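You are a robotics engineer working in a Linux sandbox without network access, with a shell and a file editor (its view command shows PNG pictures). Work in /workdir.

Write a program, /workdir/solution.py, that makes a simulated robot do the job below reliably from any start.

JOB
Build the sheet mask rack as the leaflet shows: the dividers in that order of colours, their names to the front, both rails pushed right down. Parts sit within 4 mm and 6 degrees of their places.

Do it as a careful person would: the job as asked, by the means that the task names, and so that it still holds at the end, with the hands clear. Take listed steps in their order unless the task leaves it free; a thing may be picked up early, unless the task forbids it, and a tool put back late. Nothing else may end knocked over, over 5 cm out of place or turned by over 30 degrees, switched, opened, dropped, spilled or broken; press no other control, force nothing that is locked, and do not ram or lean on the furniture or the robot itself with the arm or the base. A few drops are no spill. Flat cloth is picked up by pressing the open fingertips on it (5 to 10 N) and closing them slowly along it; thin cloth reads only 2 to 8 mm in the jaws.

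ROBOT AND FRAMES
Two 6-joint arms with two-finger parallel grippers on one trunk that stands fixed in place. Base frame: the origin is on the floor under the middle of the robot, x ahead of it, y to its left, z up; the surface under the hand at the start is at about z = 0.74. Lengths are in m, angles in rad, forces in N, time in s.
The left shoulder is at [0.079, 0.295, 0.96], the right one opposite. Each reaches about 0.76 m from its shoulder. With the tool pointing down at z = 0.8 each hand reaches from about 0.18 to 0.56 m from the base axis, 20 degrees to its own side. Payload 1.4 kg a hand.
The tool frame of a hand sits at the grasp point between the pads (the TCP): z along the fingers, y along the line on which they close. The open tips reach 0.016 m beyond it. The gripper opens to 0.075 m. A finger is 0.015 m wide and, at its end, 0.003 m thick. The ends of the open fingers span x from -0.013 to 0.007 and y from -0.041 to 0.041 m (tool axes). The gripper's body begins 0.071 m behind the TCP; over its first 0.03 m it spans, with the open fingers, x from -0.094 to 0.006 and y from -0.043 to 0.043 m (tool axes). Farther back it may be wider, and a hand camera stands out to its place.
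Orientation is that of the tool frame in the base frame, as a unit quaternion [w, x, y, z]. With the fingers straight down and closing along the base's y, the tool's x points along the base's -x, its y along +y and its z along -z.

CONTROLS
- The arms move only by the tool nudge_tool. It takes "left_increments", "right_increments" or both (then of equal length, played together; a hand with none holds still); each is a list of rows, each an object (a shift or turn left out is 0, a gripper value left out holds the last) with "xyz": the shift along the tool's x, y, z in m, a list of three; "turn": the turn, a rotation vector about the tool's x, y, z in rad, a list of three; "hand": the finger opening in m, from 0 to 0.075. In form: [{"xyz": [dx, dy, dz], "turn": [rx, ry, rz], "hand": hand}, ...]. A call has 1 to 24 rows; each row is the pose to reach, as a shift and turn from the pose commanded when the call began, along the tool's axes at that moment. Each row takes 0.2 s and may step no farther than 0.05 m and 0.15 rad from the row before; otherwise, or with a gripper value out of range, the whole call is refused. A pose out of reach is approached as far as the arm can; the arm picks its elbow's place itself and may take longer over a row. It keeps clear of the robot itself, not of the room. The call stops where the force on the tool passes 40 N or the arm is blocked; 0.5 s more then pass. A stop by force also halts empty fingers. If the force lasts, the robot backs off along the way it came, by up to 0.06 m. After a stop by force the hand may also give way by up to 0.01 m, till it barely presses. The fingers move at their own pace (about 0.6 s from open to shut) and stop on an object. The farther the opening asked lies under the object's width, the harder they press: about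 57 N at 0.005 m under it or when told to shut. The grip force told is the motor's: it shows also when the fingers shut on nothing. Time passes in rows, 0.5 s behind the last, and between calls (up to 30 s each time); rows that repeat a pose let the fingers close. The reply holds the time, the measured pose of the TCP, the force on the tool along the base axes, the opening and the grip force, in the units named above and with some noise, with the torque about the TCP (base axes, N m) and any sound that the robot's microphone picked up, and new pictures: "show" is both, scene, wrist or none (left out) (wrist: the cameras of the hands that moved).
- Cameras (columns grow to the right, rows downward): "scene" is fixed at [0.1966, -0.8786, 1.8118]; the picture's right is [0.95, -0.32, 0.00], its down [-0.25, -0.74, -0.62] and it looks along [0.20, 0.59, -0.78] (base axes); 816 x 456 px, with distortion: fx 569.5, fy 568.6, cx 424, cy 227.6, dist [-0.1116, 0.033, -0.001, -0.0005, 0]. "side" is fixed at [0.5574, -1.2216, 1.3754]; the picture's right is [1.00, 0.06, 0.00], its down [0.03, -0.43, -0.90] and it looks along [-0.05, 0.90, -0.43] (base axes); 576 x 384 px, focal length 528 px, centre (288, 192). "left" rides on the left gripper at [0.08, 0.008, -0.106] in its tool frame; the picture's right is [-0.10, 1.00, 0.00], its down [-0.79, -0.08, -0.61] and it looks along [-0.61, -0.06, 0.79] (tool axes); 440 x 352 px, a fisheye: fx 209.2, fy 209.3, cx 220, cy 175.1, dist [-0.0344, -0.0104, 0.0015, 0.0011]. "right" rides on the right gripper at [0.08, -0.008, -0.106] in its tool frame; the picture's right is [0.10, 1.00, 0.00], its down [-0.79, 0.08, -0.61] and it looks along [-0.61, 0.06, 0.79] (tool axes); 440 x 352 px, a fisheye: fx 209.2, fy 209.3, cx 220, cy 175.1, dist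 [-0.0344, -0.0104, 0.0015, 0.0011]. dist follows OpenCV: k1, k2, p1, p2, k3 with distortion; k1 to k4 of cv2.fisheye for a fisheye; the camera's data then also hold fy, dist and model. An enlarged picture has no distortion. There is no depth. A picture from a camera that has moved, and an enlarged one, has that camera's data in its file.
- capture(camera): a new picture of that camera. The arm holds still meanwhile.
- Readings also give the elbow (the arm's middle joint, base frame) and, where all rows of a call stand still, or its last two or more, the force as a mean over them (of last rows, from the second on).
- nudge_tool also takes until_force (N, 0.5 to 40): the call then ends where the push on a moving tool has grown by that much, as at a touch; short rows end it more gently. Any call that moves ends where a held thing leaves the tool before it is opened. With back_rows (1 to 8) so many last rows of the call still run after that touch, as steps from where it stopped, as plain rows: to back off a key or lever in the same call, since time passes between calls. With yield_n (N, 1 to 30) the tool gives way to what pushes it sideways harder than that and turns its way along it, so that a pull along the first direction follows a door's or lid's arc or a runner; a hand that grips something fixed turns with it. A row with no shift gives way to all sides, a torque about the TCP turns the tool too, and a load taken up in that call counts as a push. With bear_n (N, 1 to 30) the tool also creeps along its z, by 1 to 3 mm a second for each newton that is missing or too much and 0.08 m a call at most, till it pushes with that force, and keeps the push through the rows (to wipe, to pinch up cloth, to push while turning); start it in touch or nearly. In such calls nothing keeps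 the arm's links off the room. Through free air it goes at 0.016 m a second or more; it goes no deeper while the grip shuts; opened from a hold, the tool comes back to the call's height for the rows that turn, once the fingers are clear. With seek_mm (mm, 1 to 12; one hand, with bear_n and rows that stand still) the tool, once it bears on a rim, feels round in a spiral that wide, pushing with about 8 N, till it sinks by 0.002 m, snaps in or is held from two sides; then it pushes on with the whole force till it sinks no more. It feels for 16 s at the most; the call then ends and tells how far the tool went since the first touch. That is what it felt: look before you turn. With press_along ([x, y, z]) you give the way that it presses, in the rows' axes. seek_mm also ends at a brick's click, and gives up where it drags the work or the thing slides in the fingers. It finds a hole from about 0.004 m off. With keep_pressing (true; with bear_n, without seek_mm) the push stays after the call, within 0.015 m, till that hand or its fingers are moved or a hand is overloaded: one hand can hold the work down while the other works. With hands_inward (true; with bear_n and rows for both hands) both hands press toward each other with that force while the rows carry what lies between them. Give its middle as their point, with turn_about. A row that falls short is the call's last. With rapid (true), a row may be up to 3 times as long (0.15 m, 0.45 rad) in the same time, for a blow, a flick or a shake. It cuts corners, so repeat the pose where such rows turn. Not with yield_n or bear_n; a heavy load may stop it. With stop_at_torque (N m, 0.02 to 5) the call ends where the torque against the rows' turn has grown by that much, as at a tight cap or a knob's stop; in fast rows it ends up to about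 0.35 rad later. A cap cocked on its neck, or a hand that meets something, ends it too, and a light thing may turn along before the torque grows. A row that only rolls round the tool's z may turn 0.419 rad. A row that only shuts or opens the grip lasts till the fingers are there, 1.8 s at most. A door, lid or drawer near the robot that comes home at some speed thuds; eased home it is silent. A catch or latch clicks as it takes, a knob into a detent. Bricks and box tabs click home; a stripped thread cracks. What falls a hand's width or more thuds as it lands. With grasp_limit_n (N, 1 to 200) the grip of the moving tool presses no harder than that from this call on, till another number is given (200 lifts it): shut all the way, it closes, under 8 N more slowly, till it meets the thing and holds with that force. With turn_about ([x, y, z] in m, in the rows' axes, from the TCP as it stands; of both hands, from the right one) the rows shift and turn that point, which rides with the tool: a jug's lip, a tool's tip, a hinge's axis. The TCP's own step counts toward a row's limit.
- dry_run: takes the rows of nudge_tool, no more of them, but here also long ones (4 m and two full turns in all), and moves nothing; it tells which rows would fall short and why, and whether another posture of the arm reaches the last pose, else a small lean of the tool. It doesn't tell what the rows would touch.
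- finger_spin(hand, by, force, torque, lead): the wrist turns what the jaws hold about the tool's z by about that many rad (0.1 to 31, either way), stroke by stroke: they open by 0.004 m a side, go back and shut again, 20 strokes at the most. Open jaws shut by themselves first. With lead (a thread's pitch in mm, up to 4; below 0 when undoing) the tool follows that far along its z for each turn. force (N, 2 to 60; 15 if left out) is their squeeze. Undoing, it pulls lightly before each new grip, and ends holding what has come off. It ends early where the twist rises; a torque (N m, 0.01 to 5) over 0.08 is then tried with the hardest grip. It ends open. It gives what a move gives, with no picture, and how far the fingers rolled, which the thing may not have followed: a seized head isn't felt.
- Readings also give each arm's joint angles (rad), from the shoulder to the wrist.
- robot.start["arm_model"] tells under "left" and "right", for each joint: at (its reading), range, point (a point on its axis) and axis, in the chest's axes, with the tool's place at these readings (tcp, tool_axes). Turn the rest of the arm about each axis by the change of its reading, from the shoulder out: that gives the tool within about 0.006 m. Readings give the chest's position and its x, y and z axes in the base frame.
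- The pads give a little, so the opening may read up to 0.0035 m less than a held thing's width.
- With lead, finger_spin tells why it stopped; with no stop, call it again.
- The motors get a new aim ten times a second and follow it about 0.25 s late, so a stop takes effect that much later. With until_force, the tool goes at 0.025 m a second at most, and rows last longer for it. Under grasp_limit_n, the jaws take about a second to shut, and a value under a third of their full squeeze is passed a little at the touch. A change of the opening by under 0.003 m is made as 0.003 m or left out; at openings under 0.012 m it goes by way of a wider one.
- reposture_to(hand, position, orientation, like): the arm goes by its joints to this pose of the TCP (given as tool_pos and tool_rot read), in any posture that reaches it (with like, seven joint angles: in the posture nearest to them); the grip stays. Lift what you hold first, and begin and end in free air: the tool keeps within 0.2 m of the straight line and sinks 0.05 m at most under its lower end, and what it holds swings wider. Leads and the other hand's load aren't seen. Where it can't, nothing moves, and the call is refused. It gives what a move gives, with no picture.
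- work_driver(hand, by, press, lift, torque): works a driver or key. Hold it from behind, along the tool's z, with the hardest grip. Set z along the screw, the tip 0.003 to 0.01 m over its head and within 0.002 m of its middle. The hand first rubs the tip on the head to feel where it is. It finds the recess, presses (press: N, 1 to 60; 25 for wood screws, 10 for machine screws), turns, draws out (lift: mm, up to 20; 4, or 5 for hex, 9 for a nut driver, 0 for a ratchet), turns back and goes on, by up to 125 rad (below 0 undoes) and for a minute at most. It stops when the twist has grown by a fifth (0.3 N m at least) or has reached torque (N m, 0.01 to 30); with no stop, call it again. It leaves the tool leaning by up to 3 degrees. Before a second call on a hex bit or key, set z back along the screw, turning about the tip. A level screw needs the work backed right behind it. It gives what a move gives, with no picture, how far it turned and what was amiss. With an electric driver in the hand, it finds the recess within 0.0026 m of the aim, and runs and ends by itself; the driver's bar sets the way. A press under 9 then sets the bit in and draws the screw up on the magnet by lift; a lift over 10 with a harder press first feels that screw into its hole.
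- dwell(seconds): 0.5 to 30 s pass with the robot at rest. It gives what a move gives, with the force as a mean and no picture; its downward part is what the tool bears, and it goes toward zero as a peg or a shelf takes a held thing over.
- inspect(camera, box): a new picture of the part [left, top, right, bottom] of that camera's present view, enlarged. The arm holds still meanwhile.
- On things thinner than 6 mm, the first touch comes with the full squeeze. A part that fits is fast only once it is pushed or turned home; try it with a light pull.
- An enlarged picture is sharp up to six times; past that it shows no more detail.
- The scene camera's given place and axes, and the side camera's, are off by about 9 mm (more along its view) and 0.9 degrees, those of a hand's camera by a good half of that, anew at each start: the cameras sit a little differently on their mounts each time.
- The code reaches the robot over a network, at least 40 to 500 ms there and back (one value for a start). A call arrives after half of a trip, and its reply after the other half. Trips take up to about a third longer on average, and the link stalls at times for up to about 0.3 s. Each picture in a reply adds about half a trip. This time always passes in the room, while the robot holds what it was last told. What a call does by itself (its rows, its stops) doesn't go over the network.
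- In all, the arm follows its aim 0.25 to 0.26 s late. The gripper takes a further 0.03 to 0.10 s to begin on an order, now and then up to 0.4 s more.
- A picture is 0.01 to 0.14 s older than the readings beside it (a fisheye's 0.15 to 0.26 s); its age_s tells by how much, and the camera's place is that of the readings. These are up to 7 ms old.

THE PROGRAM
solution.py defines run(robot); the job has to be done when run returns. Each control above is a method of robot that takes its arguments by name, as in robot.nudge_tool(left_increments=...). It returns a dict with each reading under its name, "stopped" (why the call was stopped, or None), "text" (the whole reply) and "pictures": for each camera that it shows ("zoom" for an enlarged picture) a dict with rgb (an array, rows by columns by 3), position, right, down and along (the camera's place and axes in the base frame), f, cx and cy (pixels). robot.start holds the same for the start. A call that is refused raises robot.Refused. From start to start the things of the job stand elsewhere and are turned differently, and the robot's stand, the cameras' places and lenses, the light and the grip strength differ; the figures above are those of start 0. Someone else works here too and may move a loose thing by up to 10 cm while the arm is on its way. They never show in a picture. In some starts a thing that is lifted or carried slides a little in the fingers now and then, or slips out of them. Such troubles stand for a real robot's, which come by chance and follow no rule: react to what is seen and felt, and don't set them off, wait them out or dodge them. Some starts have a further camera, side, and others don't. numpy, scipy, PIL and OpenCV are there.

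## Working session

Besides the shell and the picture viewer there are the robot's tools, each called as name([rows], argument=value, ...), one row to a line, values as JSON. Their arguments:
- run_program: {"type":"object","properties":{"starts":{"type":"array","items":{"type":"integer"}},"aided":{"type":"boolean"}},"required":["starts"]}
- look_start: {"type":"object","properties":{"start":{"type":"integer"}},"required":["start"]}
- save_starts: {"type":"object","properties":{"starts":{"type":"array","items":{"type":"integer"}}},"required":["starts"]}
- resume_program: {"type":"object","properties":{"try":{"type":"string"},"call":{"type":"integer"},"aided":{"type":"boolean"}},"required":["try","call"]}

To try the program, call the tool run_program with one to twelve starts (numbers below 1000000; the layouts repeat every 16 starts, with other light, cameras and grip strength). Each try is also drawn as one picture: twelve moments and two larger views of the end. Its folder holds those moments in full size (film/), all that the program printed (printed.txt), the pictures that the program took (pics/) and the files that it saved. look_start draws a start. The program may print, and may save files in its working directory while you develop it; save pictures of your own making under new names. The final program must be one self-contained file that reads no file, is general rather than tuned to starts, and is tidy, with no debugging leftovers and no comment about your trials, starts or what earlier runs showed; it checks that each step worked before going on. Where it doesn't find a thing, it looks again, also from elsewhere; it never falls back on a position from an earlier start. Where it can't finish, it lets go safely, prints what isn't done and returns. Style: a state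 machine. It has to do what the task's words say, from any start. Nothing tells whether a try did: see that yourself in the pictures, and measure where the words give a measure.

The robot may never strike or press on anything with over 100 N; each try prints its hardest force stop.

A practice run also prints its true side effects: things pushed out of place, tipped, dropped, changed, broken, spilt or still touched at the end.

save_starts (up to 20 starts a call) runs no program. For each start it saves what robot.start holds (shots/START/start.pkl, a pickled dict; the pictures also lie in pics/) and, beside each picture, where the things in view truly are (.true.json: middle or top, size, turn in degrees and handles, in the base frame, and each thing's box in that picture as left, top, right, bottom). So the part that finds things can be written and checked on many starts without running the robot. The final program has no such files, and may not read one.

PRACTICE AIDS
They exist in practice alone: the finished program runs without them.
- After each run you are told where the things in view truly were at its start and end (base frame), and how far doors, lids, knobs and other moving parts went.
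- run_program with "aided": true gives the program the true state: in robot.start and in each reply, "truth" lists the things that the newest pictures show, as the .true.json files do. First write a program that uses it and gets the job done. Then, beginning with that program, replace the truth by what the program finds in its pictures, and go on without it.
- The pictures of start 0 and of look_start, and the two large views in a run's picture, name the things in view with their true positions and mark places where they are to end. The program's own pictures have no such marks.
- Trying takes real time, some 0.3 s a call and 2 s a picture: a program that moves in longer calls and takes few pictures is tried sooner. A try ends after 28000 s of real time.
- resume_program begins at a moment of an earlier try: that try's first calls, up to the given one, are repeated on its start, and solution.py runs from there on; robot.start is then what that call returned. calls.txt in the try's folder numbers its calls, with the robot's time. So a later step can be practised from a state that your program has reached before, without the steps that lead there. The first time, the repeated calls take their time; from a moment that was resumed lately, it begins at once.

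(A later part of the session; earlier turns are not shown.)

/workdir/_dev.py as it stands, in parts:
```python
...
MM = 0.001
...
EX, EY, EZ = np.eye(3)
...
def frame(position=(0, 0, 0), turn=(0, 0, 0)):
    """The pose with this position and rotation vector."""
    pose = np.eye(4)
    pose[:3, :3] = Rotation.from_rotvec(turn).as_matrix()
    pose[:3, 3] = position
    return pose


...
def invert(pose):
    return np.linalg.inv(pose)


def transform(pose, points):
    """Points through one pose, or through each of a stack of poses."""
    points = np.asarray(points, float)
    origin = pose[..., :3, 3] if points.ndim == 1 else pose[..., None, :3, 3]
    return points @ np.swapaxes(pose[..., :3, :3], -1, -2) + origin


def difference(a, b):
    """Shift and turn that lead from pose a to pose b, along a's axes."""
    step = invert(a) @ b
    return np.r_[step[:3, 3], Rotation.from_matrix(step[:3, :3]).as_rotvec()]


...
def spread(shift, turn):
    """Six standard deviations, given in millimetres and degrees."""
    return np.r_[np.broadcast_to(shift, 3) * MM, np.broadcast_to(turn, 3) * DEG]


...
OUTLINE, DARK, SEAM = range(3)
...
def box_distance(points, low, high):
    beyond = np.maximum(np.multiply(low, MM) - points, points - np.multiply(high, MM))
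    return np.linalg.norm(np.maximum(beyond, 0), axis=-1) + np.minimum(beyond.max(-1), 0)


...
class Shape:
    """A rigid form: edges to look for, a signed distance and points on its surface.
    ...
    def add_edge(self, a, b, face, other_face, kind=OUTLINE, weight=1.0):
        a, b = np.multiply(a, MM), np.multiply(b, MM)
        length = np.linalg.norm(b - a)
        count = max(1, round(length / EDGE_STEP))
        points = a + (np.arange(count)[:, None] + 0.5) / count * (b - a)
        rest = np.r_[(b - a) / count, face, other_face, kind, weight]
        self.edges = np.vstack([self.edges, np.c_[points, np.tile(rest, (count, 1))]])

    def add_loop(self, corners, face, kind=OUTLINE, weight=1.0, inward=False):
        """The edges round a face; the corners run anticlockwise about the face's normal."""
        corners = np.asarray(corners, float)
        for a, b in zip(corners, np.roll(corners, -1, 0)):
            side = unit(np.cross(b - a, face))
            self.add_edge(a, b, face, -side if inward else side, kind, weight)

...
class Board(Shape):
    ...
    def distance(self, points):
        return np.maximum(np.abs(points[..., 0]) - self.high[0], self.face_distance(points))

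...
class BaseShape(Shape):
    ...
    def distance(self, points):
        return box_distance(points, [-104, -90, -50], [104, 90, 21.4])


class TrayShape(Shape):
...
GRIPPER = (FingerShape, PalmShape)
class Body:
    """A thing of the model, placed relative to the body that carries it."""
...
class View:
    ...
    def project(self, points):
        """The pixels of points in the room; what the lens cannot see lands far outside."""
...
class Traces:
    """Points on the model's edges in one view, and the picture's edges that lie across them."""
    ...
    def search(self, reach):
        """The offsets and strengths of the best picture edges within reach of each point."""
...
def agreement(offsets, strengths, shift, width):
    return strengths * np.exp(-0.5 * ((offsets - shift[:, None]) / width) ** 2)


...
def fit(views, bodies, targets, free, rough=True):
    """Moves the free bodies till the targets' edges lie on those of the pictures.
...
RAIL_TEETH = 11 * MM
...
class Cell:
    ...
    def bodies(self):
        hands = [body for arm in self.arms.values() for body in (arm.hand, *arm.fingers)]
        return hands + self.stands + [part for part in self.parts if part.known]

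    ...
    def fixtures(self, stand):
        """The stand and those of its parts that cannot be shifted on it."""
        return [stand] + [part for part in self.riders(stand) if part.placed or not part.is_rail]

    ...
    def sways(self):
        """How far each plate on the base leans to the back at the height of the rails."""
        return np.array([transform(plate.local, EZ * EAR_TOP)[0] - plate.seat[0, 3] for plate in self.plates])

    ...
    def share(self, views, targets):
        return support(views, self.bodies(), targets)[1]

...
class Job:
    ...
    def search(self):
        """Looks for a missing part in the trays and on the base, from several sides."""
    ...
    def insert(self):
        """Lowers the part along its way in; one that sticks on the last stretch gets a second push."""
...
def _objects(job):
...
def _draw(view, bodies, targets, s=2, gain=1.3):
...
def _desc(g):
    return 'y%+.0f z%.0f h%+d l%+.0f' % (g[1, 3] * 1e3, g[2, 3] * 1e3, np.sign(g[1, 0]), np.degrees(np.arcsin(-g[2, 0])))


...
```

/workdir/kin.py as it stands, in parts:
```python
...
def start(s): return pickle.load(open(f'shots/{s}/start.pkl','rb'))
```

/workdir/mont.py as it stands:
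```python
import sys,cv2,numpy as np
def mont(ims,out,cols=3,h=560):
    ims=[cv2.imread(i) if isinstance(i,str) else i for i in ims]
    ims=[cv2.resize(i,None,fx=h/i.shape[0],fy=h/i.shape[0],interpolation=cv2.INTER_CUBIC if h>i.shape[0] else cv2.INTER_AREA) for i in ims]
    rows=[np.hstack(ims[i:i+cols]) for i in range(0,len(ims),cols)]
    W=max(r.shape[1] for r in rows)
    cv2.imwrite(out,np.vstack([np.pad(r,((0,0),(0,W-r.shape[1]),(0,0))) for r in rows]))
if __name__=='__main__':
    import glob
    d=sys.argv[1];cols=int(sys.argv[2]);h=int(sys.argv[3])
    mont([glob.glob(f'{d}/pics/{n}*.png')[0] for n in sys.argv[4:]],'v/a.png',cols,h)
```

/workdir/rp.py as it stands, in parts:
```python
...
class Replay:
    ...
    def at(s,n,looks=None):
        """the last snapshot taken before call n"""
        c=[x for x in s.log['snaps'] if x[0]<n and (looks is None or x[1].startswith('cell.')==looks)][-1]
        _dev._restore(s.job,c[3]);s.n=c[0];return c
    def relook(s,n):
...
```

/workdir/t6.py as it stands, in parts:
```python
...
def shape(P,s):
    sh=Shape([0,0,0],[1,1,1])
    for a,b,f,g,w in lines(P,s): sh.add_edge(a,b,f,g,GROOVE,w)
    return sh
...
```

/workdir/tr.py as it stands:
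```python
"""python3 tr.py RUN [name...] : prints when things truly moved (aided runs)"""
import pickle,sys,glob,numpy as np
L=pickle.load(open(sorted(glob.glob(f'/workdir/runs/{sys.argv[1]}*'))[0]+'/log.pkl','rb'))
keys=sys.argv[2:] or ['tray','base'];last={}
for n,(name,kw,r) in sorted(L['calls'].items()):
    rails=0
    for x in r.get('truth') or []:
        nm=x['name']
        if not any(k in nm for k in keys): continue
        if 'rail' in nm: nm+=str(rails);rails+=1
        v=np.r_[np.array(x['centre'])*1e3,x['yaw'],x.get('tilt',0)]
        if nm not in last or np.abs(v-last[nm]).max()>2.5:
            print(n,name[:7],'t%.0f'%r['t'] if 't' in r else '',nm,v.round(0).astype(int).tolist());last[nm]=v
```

View /workdir/v/a.png

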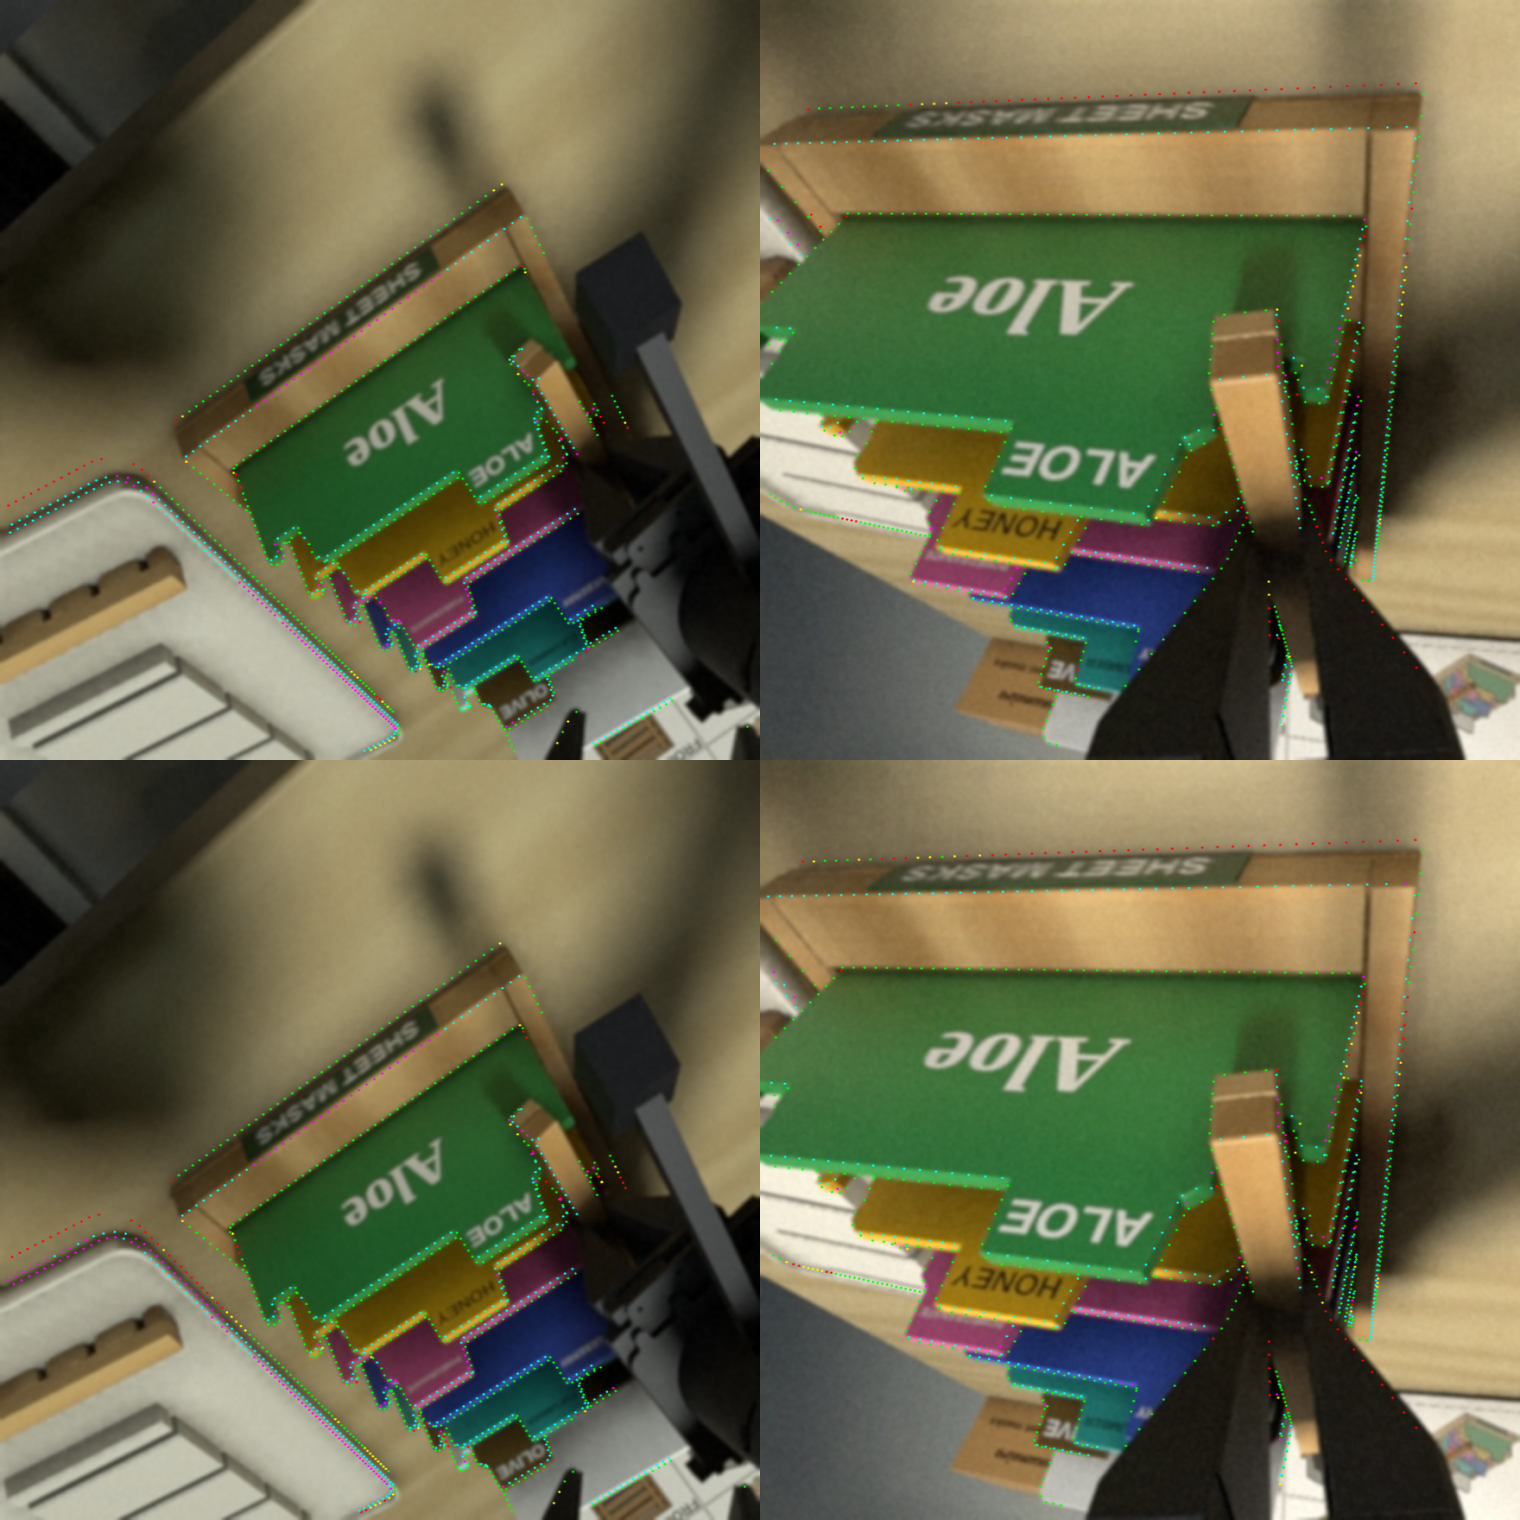

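```bash
cd /workdir; cat > t25.py <<'EOF'
import rp,sys
from rp import *
def dense(shape):
    o=shape.outline;P=np.vstack([np.linspace(a,b,int(np.linalg.norm(b-a))+2) for a,b in zip(o,np.roll(o,-1,0))])
    return np.vstack([np.insert(P,0,x,1) for x in(-2,2)])*MM
for run in sys.argv[1:]:
    R=Replay(run);S=R.log['snaps'];cnt=0
    for i,s in enumerate(S):
        if s[1]!='insert' or 'rail' not in s[3]['job']['part'][1]: continue
        nxt=next(x for x in S[i+1:] if not x[1].startswith('cell.'))
        last=[x for x in S[i+1:] if x[1]=='cell.look' and x[0]<nxt[0]][-1]
        R.relook(last[0]+1);j=R.job;c=R.cell;a=j.arm;p=j.part
        g=[(min(f.shape.distance(transform(invert(f.pose)@q.pose,dense(q.shape))).min() for f in a.fingers)/MM,q.colour[:3]) for q in c.plates]
        l=invert(c.base.pose)@p.pose;piv=transform(l,EZ*RAIL_TEETH)-p.seat[:3,3]-EZ*RAIL_TEETH
        print(run[4:],s[0],p.name[0],a.side[0],rp._dev._desc(invert(p.local)),'pivot',(piv*[1,np.sign(p.seat[1,3]),1]/MM).round(1),'sway %.1f'%np.median(c.sways()/MM),[(round(x,1).item(),n) for x,n in sorted(g)[:2]],nxt[1])
        cnt+=1
        if cnt>3: break
EOF
OMP_NUM_THREADS=1 python3 t25.py 020_start19 020_start7 020_start10 020_start20 020_start24 020_start25 018_start1 018_start2 018_start5 018_start15
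```

```text
start19 327 l l y+43 z24 h+1 l+21 pivot [ 3.7 -1.8 10. ] sway 4.4 [(1.7, 'pom'), (2.6, 'hon')] align
start19 337 l l y+43 z24 h+1 l+21 pivot [ 3.9 -2.7 12.8] sway 4.3 [(1.9, 'pom'), (3.8, 'hon')] align
start19 346 l l y+43 z25 h+1 l+21 pivot [ 4.5 -1.   9.8] sway 4.3 [(1.1, 'pom'), (3.5, 'hon')] align
start19 360 l l y+43 z24 h+1 l+21 pivot [ 4.4 -0.9  9.7] sway 4.2 [(0.9, 'pom'), (3.1, 'hon')] recover
start7 490 l l y+19 z28 h+1 l+20 pivot [ 0.2 -1.5  1.4] sway -0.1 [(0.6, 'pom'), (1.5, 'blu')] release
start7 531 r r y+19 z29 h+1 l+21 pivot [ 1.1 -1.3  2.4] sway 0.1 [(1.7, 'pom'), (2.0, 'blu')] release
start10 346 l l y+18 z29 h+1 l+20 pivot [-0.1 -1.3  1.9] sway -0.7 [(1.4, 'blu'), (1.9, 'pom')] release
start10 386 r r y+17 z29 h+1 l+20 pivot [-0.9 -1.5  2.7] sway -0.4 [(1.7, 'blu'), (2.1, 'pom')] release
start20 386 l r y-46 z33 h-1 l+19 pivot [ 1.  -1.1  2.4] sway 1.0 [(3.0, 'hon'), (3.1, 'pom')] release
start20 426 r r y+18 z27 h+1 l+21 pivot [ 0.3 -1.   3.4] sway 0.2 [(1.3, 'blu'), (1.7, 'pom')] release
start24 359 l l y+18 z32 h+1 l+20 pivot [-0.2 -1.3  1.6] sway -0.1 [(1.7, 'pom'), (2.3, 'blu')] release
start24 405 r r y-45 z25 h-1 l+24 pivot [ 0.1 -1.5  2.8] sway 0.2 [(1.2, 'hon'), (1.2, 'pom')] release
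start25 366 l l y+17 z30 h+1 l+21 pivot [-0.1 -1.6  1.3] sway -0.4 [(1.6, 'blu'), (2.2, 'pom')] release
start25 405 r r y+44 z28 h+1 l+22 pivot [ 1.3 -1.4  2.9] sway 0.9 [(1.0, 'pom'), (2.6, 'hon')] release
start1 364 l r y-19 z28 h-1 l+21 pivot [ 1.1 -1.   4.6] sway 0.8 [(0.7, 'pom'), (2.2, 'blu')] release
start1 404 r r y+17 z30 h+1 l+20 pivot [ 0.2 -1.6  2. ] sway 0.4 [(2.0, 'blu'), (2.4, 'pom')] release
start2 381 l r y-19 z28 h-1 l+20 pivot [ 0.4 -0.8  4.4] sway 0.5 [(1.0, 'pom'), (2.4, 'blu')] release
start2 421 r r y+17 z31 h+1 l+20 pivot [ 0.1 -1.2  2.4] sway 0.2 [(2.3, 'blu'), (2.8, 'pom')] release
start5 352 l l y+19 z29 h+1 l+20 pivot [ 1.1 -1.1  1.6] sway 0.6 [(0.8, 'pom'), (1.9, 'blu')] release
start5 396 r r y+19 z28 h+1 l+20 pivot [ 1.2 -1.3  2.6] sway 1.1 [(0.4, 'pom'), (1.9, 'blu')] release
start15 368 l r y-19 z27 h-1 l+21 pivot [ 0.4 -1.   3.1] sway 0.3 [(0.5, 'pom'), (1.5, 'blu')] release
start15 430 r r y+77 z32 h+1 l+20 pivot [-0.4 -1.7  2.7] sway 0.4 [(0.7, 'alo'), (6.4, 'hon')] release
```

```bash
cd /workdir; python3 tr.py 020_start19 pomegranate | awk '$1>430' | cut -c1-80 | head -12; cat > t26.py <<'EOF'
import rp,sys
from rp import *
R=Replay('020_start19')
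print(R.start['pictures'].keys())
for n in (330,349,363,408):
    T={t['name']:t for t in R.log['calls'][n][2]['truth']};b=T['grooved base'];tb=frame([*b['centre'][:2],.74],EZ*np.radians(b['yaw']+90))
    print(n,[(k[:3],*(transform(invert(tb),t['centre'])/MM).round(0).astype(int).tolist(),t['yaw'],t['tilt']) for k,t in T.items() if 'divider' in k or 'back plate' in k])
ims=[]
for n in(362,363):
    im=cv2.imread([f for (k,_),f in R.files.items() if k==n][0]);print(im.shape)
    im=im[150:380,190:380] if n==363 else im[120:350,190:380]
    ims.append(cv2.resize((255*(im/255)**.55).astype(np.uint8),None,fx=4,fy=4,interpolation=cv2.INTER_CUBIC))
cv2.imwrite('v/a.png',np.hstack(ims))
EOF
OMP_NUM_THREADS=1 python3 t26.py
```

```text
436 nudge_t t984 pomegranate divider [400, -104, 798, -92, 4]
439 nudge_t t993 pomegranate divider [397, -103, 798, -92, 0]
446 nudge_t t1015 pomegranate divider [400, -104, 798, -92, 4]
449 nudge_t t1023 pomegranate divider [397, -103, 798, -92, 0]
474 nudge_t t1094 pomegranate divider [400, -104, 798, -92, 4]
480 nudge_t t1111 pomegranate divider [395, -100, 814, -93, 0]
483 nudge_t t1120 pomegranate divider [398, -95, 817, -94, 3]
487 nudge_t t1133 pomegranate divider [401, -103, 814, -95, 8]
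490 nudge_t t1140 pomegranate divider [394, -98, 815, -95, 5]
493 nudge_t t1147 pomegranate divider [393, -95, 815, -94, 5]
497 nudge_t t1155 pomegranate divider [396, -97, 817, -95, 7]
501 nudge_t t1168 pomegranate divider [403, -102, 814, -94, 10]
dict_keys(['scene', 'right', 'left', 'side'])
330 [('bac', 88, -1, 74, -92.0, 4), ('oli', 59, 0, 64, -92.0, 4), ('cuc', 31, -1, 64, -92.0, 4), ('blu', 3, 0, 64, -92.0, 4), ('pom', -25, -1, 58, -92.0, 4), ('hon', -53, -1, 58, -92.0, 4), ('alo', -81, 1, 58, -92.0, 4)]
349 [('bac', 87, -1, 74, -92.0, 4), ('oli', 59, -1, 64, -92.0, 4), ('cuc', 31, -1, 64, -92.0, 4), ('blu', 3, -1, 64, -92.0, 4), ('pom', -25, -1, 58, -92.0, 4), ('hon', -53, -1, 58, -92.0, 4), ('alo', -81, 0, 58, -92.0, 4)]
363 [('bac', 87, -1, 74, -92.0, 4), ('oli', 59, 0, 64, -92.0, 4), ('cuc', 31, 0, 64, -92.0, 4), ('blu', 3, 0, 64, -92.0, 4), ('pom', -25, -1, 58, -92.0, 4), ('hon', -53, 0, 58, -92.0, 4), ('alo', -81, 0, 58, -92.0, 4)]
408 [('bac', 88, -1, 74, -92.0, 4), ('oli', 59, 0, 64, -92.0, 4), ('cuc', 31, 0, 64, -92.0, 4), ('blu', 3, 0, 64, -92.0, 4), ('pom', -25, -1, 58, -92.0, 4), ('hon', -53, 0, 58, -92.0, 4), ('alo', -81, 0, 58, -92.0, 4)]
(440, 440, 3)
(440, 440, 3)
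```

View /workdir/v/a.png

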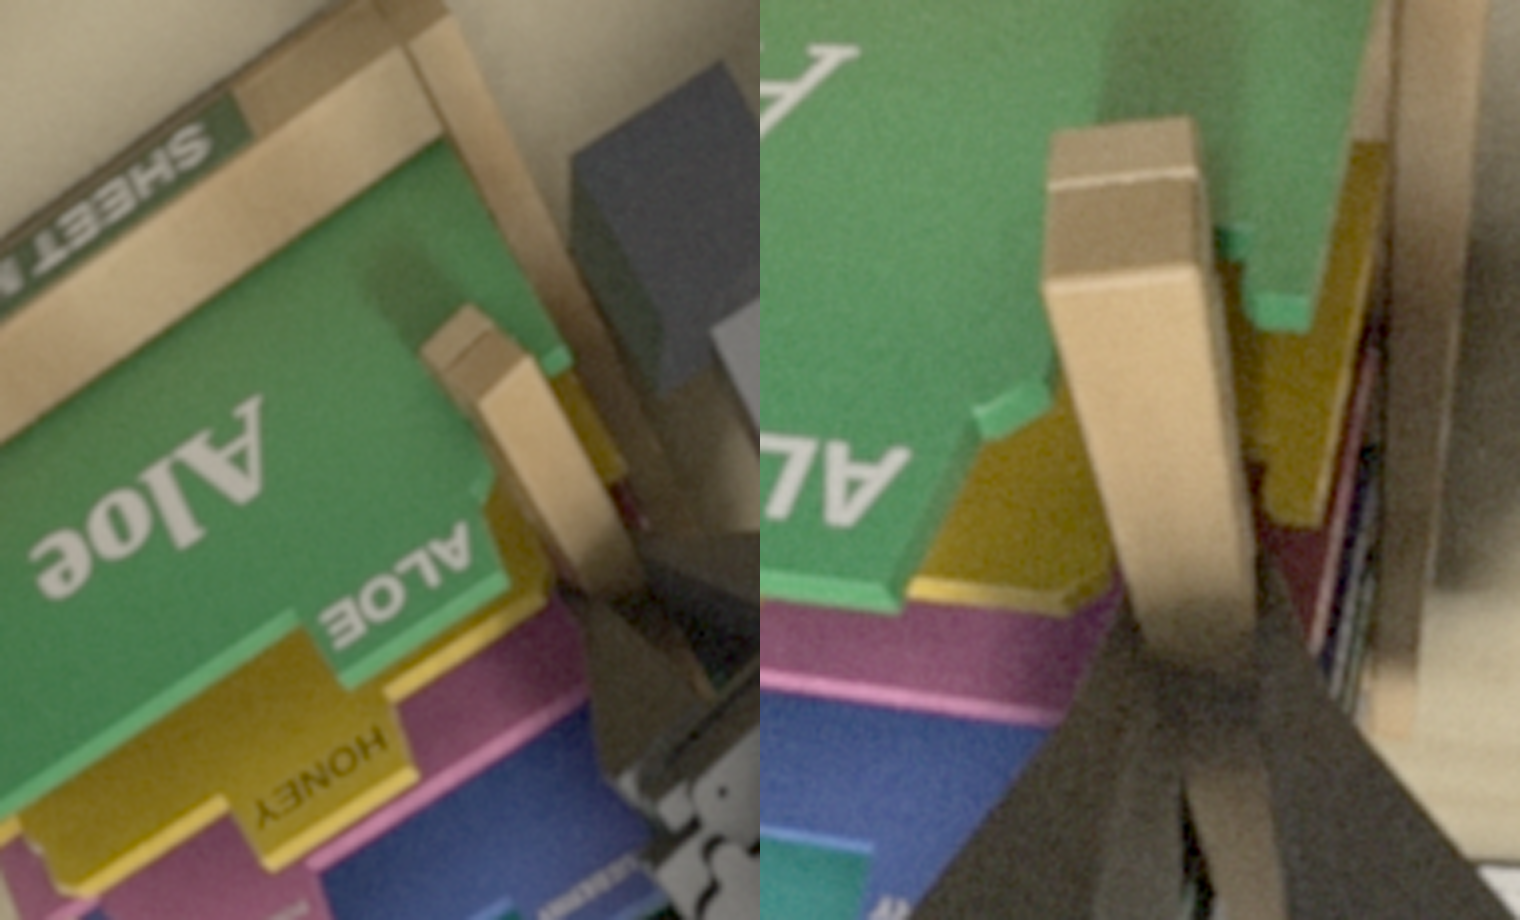

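```bash
cd /workdir; OMP_NUM_THREADS=1 python3 rp.py 020_start19 303 305 307 374
```

```text
303 cell.look True
305 cell.look True
307 cell.look True
374 cell.look True
```

View /workdir/v/a.png

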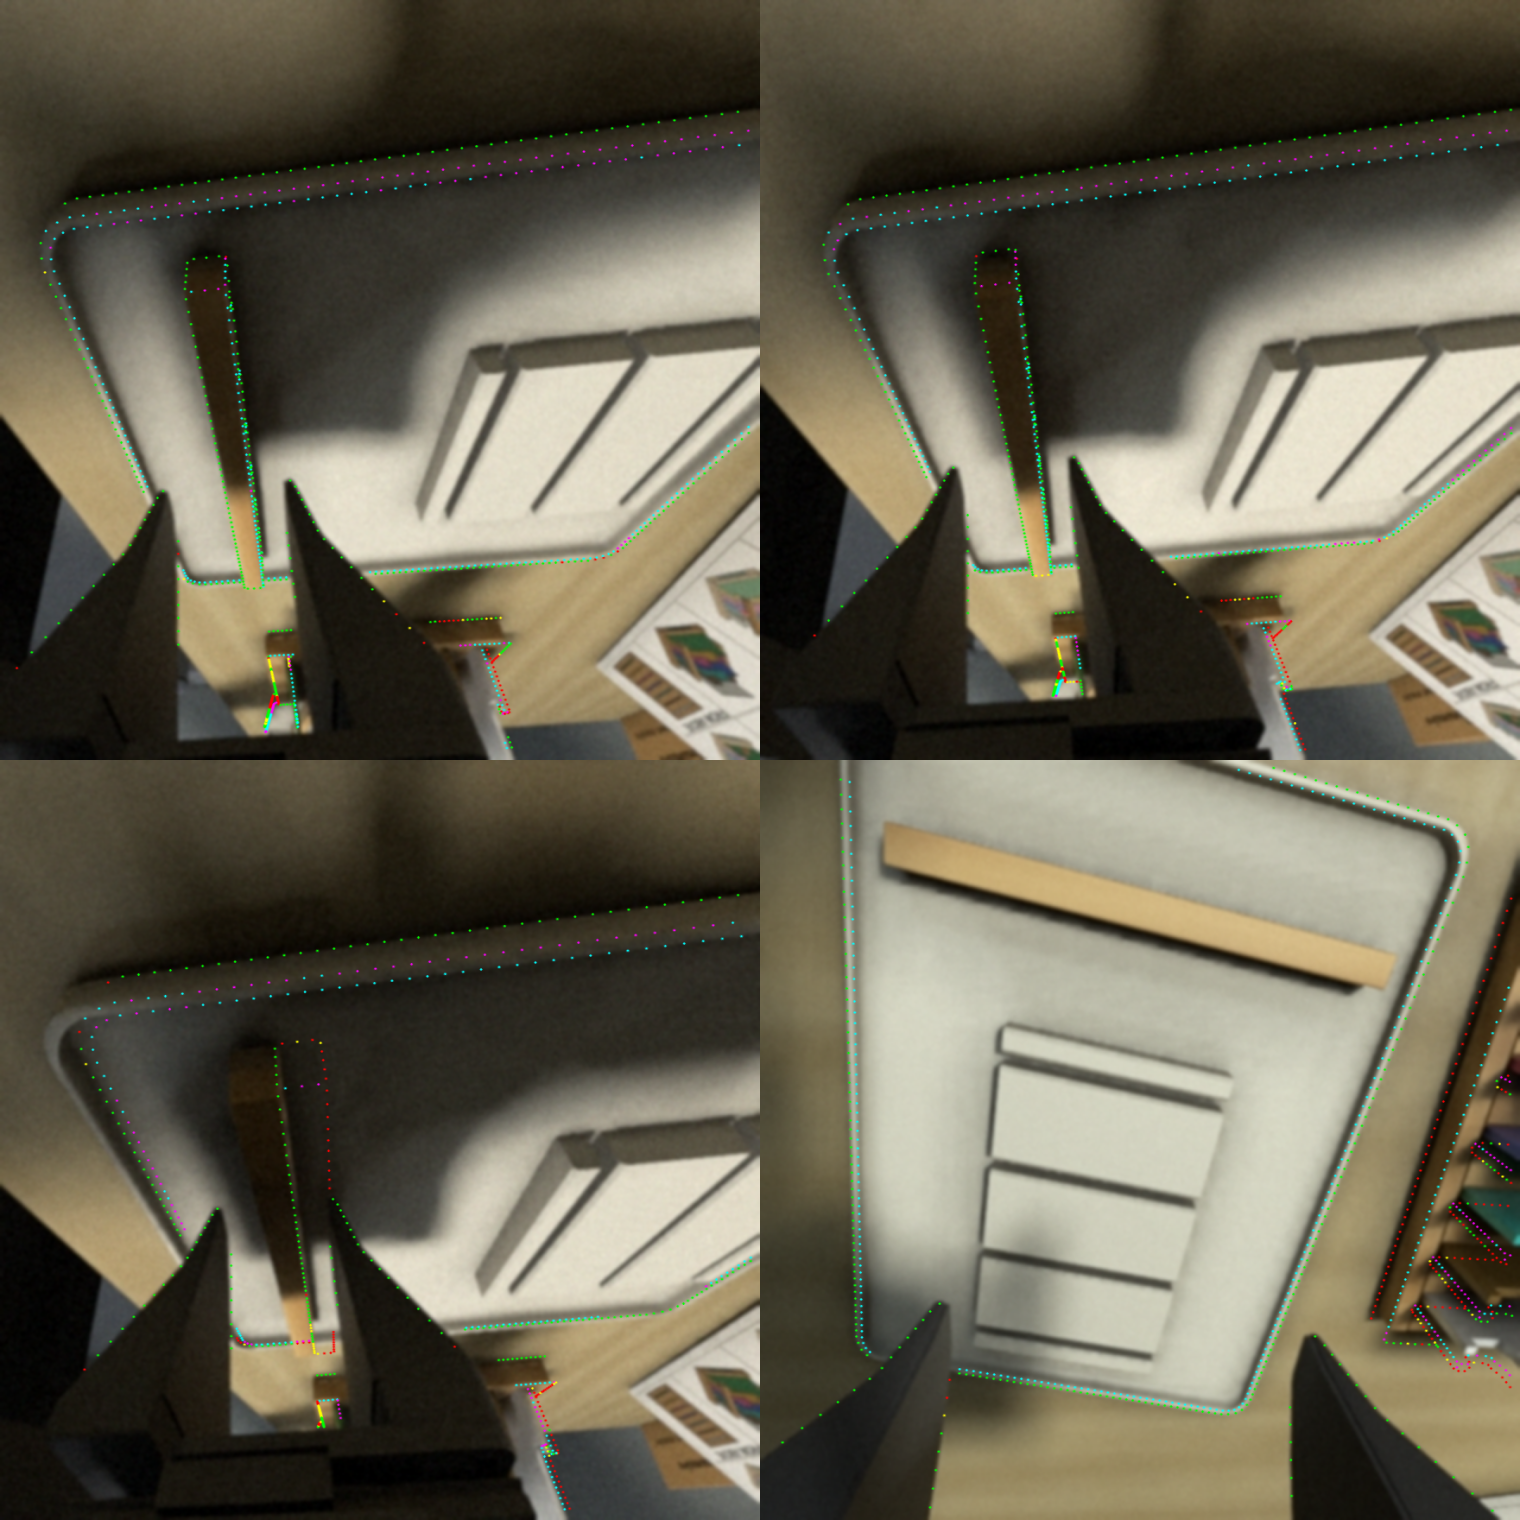

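```bash
cd /workdir; cat > t27.py <<'EOF'
import rp,sys
from rp import *
V=[]
for run in ('020_start19','020_start24','020_start25','020_start20'):
    R=Replay(run);k=0
    for s in R.log['snaps']:
        if s[1]!='cell.look' or 'tray' not in s[2][0][1][1]: continue
        R.at(s[0]+1,True);tray=rp._dev._objects(R.job)[s[2][0][1][1]]
        if len(R.cell.fixtures(tray))>1: continue
        _,res,views=R.relook(s[0]+1)
        if R.cell.share(views,[tray])<.88: continue
        v=views[0];v.camera=Body('c',local=v.camera.pose)
        grip=[Body('g',b.shape,local=b.pose) for b in R.cell.bodies() if isinstance(b.shape,GRIPPER)]
        V.append((v,tray.pose,-30 if tray.name[0]=='r' else 15,grip))
print(len(V))
def score(what,top=20,half=45,end=8,slot=2.5,drop=0):
    tot=0;seen=0
    for v,pose,first,grip in V:
        S=Shape([-140,-115,0],[140,115,20]);S.distance=lambda p:np.ones(p.shape[:-1])
        if what=='side':
            for s in(-1,1): S.add_edge([first,s*half,top],[105,s*half,top],EZ,s*EY)
        if what=='end':
            S.add_edge([first-end,-40,top],[first-end,40,top],EZ,-EX);S.add_edge([105+end,-40,top],[105+end,40,top],EZ,EX)
        if what=='slot':
            for x in range(first,106,45):
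                for s in(-1,1): S.add_edge([x+s*slot,-42,top-drop],[x+s*slot,42,top-drop],EZ,-s*EX,DARK)
        t=Traces(v,Body('h',S,'grey',local=pose),grip)
        if len(t.weight):
            tot+=t.weight@agreement(*t.search(5),np.zeros(len(t.weight)),1.0).max(1);seen+=t.weight.sum()
    return tot/seen
for what,key,vals in(('side','half',(43,44,45,46,47)),('end','end',(7,8,9,10,11,12)),('slot','slot',(2,2.5,3,3.5,4))):
    print(what,key,vals)
    for top in(16,17,18,19,20,21,22): print('  top',top,np.array([score(what,top=top,**{key:x}) for x in vals]))
EOF
OMP_NUM_THREADS=1 python3 t27.py
```

```text
16
side half (43, 44, 45, 46, 47)
  top 16 [0.05 0.06 0.06 0.08 0.1 ]
  top 17 [0.05 0.05 0.06 0.06 0.08]
  top 18 [0.04 0.04 0.04 0.05 0.07]
  top 19 [0.05 0.04 0.05 0.05 0.08]
  top 20 [0.05 0.05 0.06 0.08 0.09]
  top 21 [0.06 0.07 0.08 0.08 0.07]
  top 22 [0.08 0.08 0.06 0.05 0.05]
end end (7, 8, 9, 10, 11, 12)
  top 16 [0.14 0.15 0.16 0.16 0.23 0.26]
  top 17 [0.16 0.15 0.12 0.13 0.23 0.29]
  top 18 [0.13 0.1  0.12 0.18 0.24 0.26]
  top 19 [0.09 0.13 0.17 0.2  0.19 0.22]
  top 20 [0.12 0.18 0.2  0.17 0.16 0.23]
  top 21 [0.16 0.2  0.2  0.17 0.17 0.22]
  top 22 [0.18 0.21 0.2  0.17 0.15 0.19]
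slot slot (2, 2.5, 3, 3.5, 4)
  top 16 [0.32 0.37 0.36 0.28 0.2 ]
  top 17 [0.34 0.4  0.38 0.31 0.21]
  top 18 [0.32 0.35 0.35 0.3  0.24]
  top 19 [0.28 0.3  0.31 0.31 0.28]
  top 20 [0.3  0.28 0.28 0.3  0.29]
  top 21 [0.28 0.26 0.26 0.27 0.27]
  top 22 [0.23 0.21 0.21 0.23 0.25]
```

```bash
cd /workdir; cat >> t27.py <<'EOF'
ims=[]
for v,pose,first,grip in V[::3][:6]:
    S=Shape([-140,-115,0],[140,115,20]);S.distance=lambda p:np.ones(p.shape[:-1])
    top=17
    S.add_loop([(117,45,top),(first-12,45,top),(first-12,-45,top),(117,-45,top)],EZ)
    S.add_loop([(117,45,4),(first-12,45,4),(first-12,-45,4),(117,-45,4)],EZ)
    for x in range(first,106,45):
        for s in(-1,1): S.add_edge([x+s*2.5,-45,top],[x+s*2.5,45,top],EZ,-s*EX,DARK)
    h=Body('h',S,'grey',local=pose);T=Body('t',TrayShape(),'grey',local=pose)
    im=rp._dev._draw(v,grip,[h,T],s=3,gain=1.1);c=(v.project(transform(pose,[(first+105)/2*MM,0,.015]))*3).astype(int).clip(330,1320-330)
    ims.append(im[c[1]-330:c[1]+330,c[0]-330:c[0]+330])
mont(ims,'/workdir/v/a.png',3,600)
EOF
sed -i 's/^for what,key,vals in(/for what,key,vals in () and (/' t27.py; OMP_NUM_THREADS=1 python3 t27.py
```

```text
16
```

View /workdir/v/a.png

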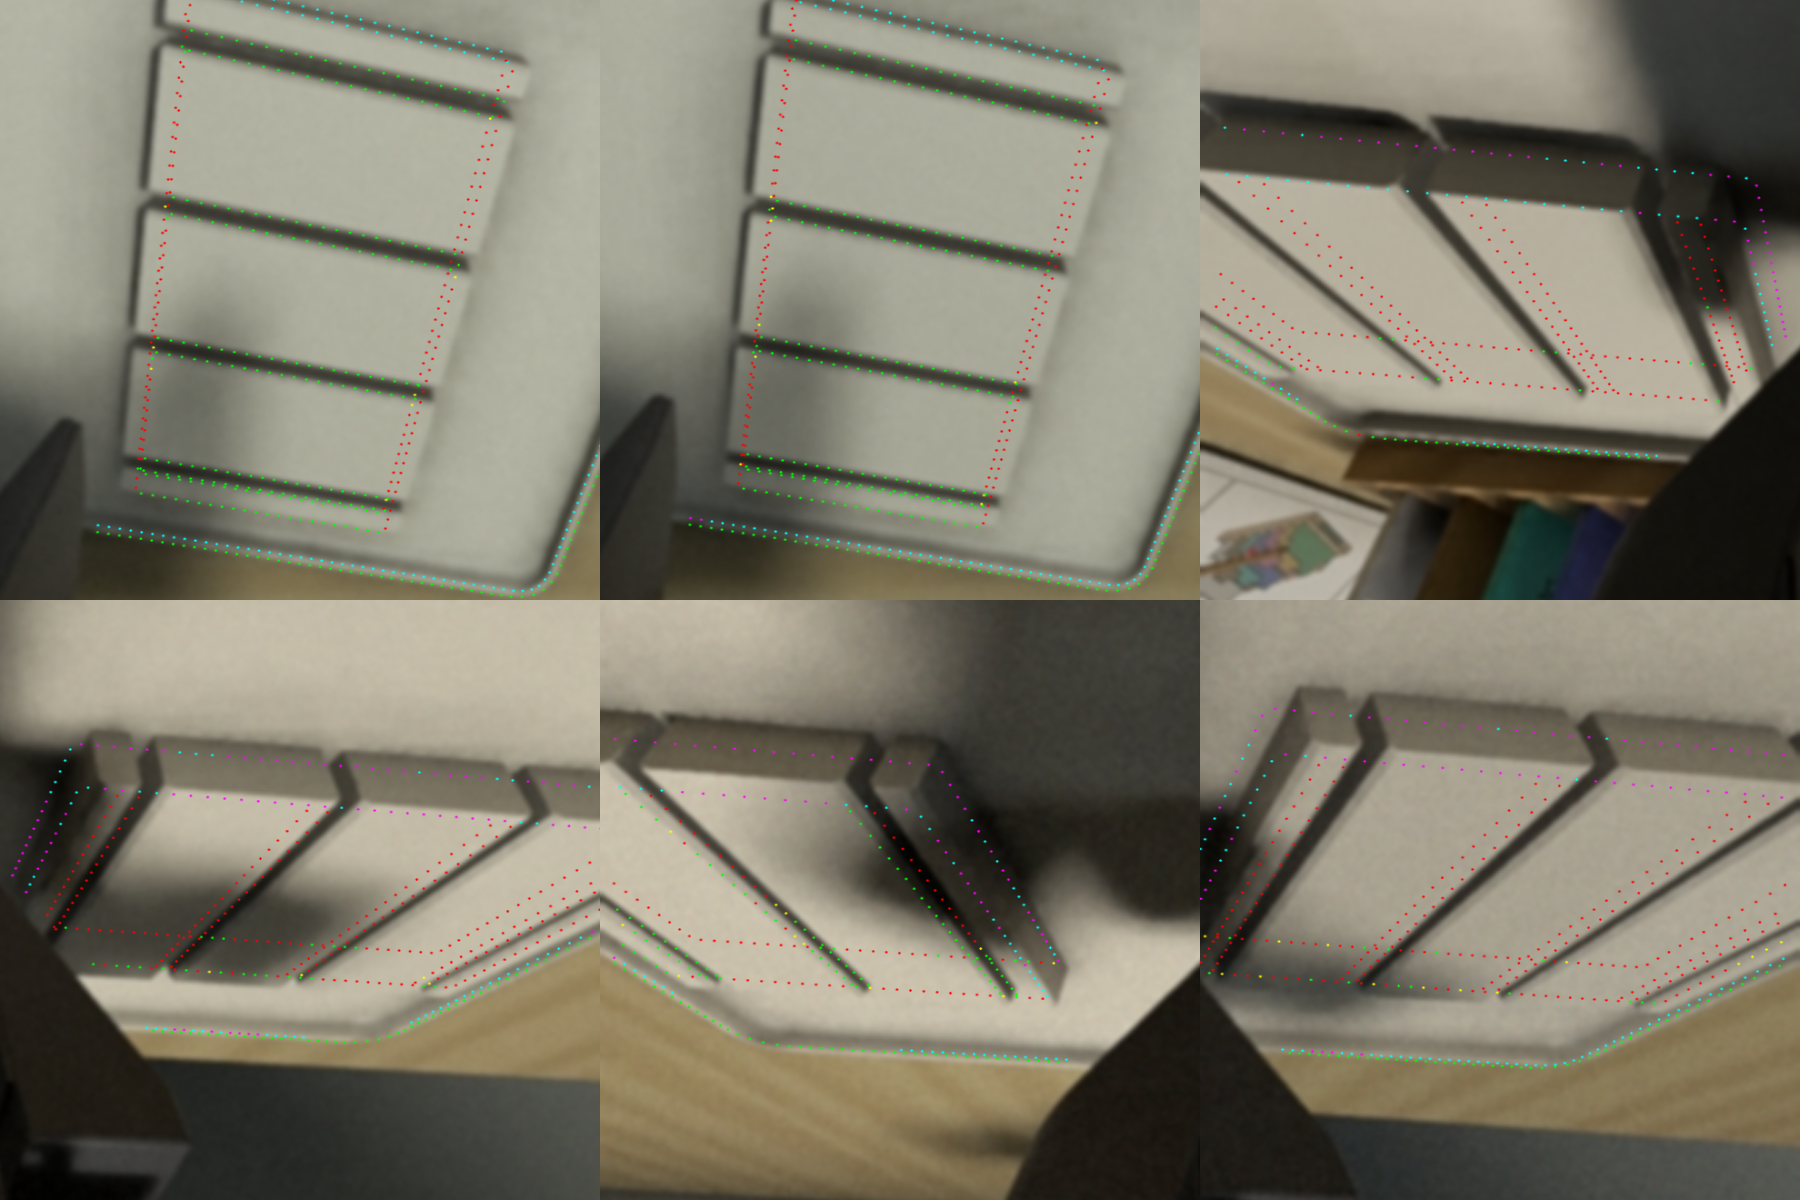

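```bash
cd /workdir; sed -n '1,/^print(len(V))/p' t27.py | sed "s/'020_start20')/'020_start20','020_start7','020_start10','018_start1')/; s/<.88/<.8/" > t28.py; cat >> t28.py <<'EOF'
def make(first,top=20,half=50,end=12,slot=2.5,drop=2,rim=12,L=140,W=115,wall=3):
    S=TrayShape();S.edges=S.edges[:0]
    def ring(inset,h,radius=12):
        angles=np.radians(np.repeat([0,90,180,270],3)+np.tile([0,45,90],4))
        c=np.repeat([(1,1),(-1,1),(-1,-1),(1,-1)],3,0)*[L-radius,W-radius]
        return np.insert(c+(radius-inset)*np.c_[np.cos(angles),np.sin(angles)],2,h,1)
    S.add_loop(ring(0,rim),EZ);S.add_loop(ring(wall,rim),EZ,SEAM,.5,inward=True);S.add_loop(ring(0,0)[::-1],-EZ,weight=.5)
    box=[(105+end,half),(first-end,half),(first-end,-half),(105+end,-half)]
    S.add_loop(np.insert(box,2,top,1),EZ,SEAM)
    S.add_loop(np.insert(box,2,4,1),EZ,SEAM)
    for x in range(first,106,45):
        for s in(-1,1): S.add_edge([x+s*slot,-half+2,top-drop],[x+s*slot,half-2,top-drop],EZ,-s*EX,DARK)
    S.high[2]=.03
    S.distance=lambda p:np.minimum(np.maximum(box_distance(p,[1-L,1-W,-50],[L-1,W-1,rim]),-box_distance(p,[3-L,3-W,4],[L-3,W-3,90])),box_distance(p,[first-end,-half,0],[105+end,half,top-drop-.2]))
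    return S
poses=[x[1] for x in V]
def total(P,keep=False):
    S={f:make(f,**P) for f in(-30,15)};tot=[]
    for i,(v,_,first,grip) in enumerate(V):
        T=Body('t',S[first],'grey',local=poses[i])
        fit([v],grip+[T],[T],{T:spread(5,1.5) if keep else spread(2,.5)},rough=keep)
        t=Traces(v,T,grip+[T]);tot.append(t.weight@agreement(*t.search(5),np.zeros(len(t.weight)),.8).max(1)/t.weight.sum())
        if keep: poses[i]=T.local
    return np.mean(tot)
P=dict(top=20,half=50,end=12,slot=2.5,drop=2,rim=12,L=140,W=115,wall=3)
for it in range(3):
    best=total(P,True);best=total(P)
    for k in P:
        for d in(1,-1):
            d*=.5 if it==2 else 1;gain=False
            while True:
                s=total({**P,k:P[k]+d})
                if s<=best+.0005: break
                best=s;P[k]+=d;gain=True
            if gain: break
    print(round(best,4),P,flush=True)
ims=[]
for i in range(0,len(V),max(1,len(V)//6)):
    v,_,first,grip=V[i];T=Body('t',make(first,**P),'grey',local=poses[i]);ims.append(rp._dev._draw(v,grip+[T],[T],s=2,gain=1.1))
mont(ims[:6],'/workdir/v/a.png',3,660)
print(np.array([difference(V[i][1],poses[i])/spread(1,1) for i in range(len(V))]).round(1)[:,:3].T)
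EOF
time OMP_NUM_THREADS=1 python3 t28.py
```

```text
46
0.6002 {'top': 19, 'half': 51, 'end': 13, 'slot': 2.5, 'drop': 2, 'rim': 12, 'L': 140, 'W': 115, 'wall': 3}
0.6008 {'top': 19, 'half': 51, 'end': 13, 'slot': 2.5, 'drop': 2, 'rim': 12, 'L': 140, 'W': 115, 'wall': 3}
0.6065 {'top': 19, 'half': 51, 'end': 13, 'slot': 2.5, 'drop': 2, 'rim': 12, 'L': 140, 'W': 115, 'wall': 2.5}
[[ 2.   3.5  0.6 -0.1  0.   0.   0.  -6.2 -6.8 -7.2  2.6  3.   4.4 -0.7 -0.5  0.4  0.5  1.5 -0.7 -0.5 -1.1  1.1  1.5  2.3  1.3  1.5 -0.2  0.6  2.1  1.9  1.7  0.7  1.2  1.4  1.1  1.3  1.5  0.5  0.5  0.9  1.8  2.2  2.
   0.5  0.4  0.6]
 [ 2.   3.5  2.1  0.1  0.1  0.   0.1  0.4  2.5  1.  -2.4 -3.6 -4.   0.4  0.3  0.7  0.8  2.1  2.6  2.3 -0.4  4.3  3.6  3.7 -1.9 -1.9 -0.2 -0.2  1.4  0.9  4.5  3.2  3.6  2.1  0.7  0.4  5.4  3.4  3.2  3.2  0.5 -1.7 -1.
   3.3  2.8  2.9]
 [ 1.2  3.4  1.9 -0.1  0.  -0.  -0.   2.4  1.6  1.4  4.1  4.3  4.6 -1.4 -0.2  0.7  0.7  2.3 -0.4 -0.5 -1.4  2.9  3.2  3.4  2.8  4.1 -0.3 -0.1  3.2  3.3  3.   1.7  2.8  2.6  1.7  2.4  2.4  1.2  1.   1.1  1.6  2.7  2.9
   1.1  1.   1.1]]
real	4m24.299s
user	4m23.151s
sys	0m0.528s
```

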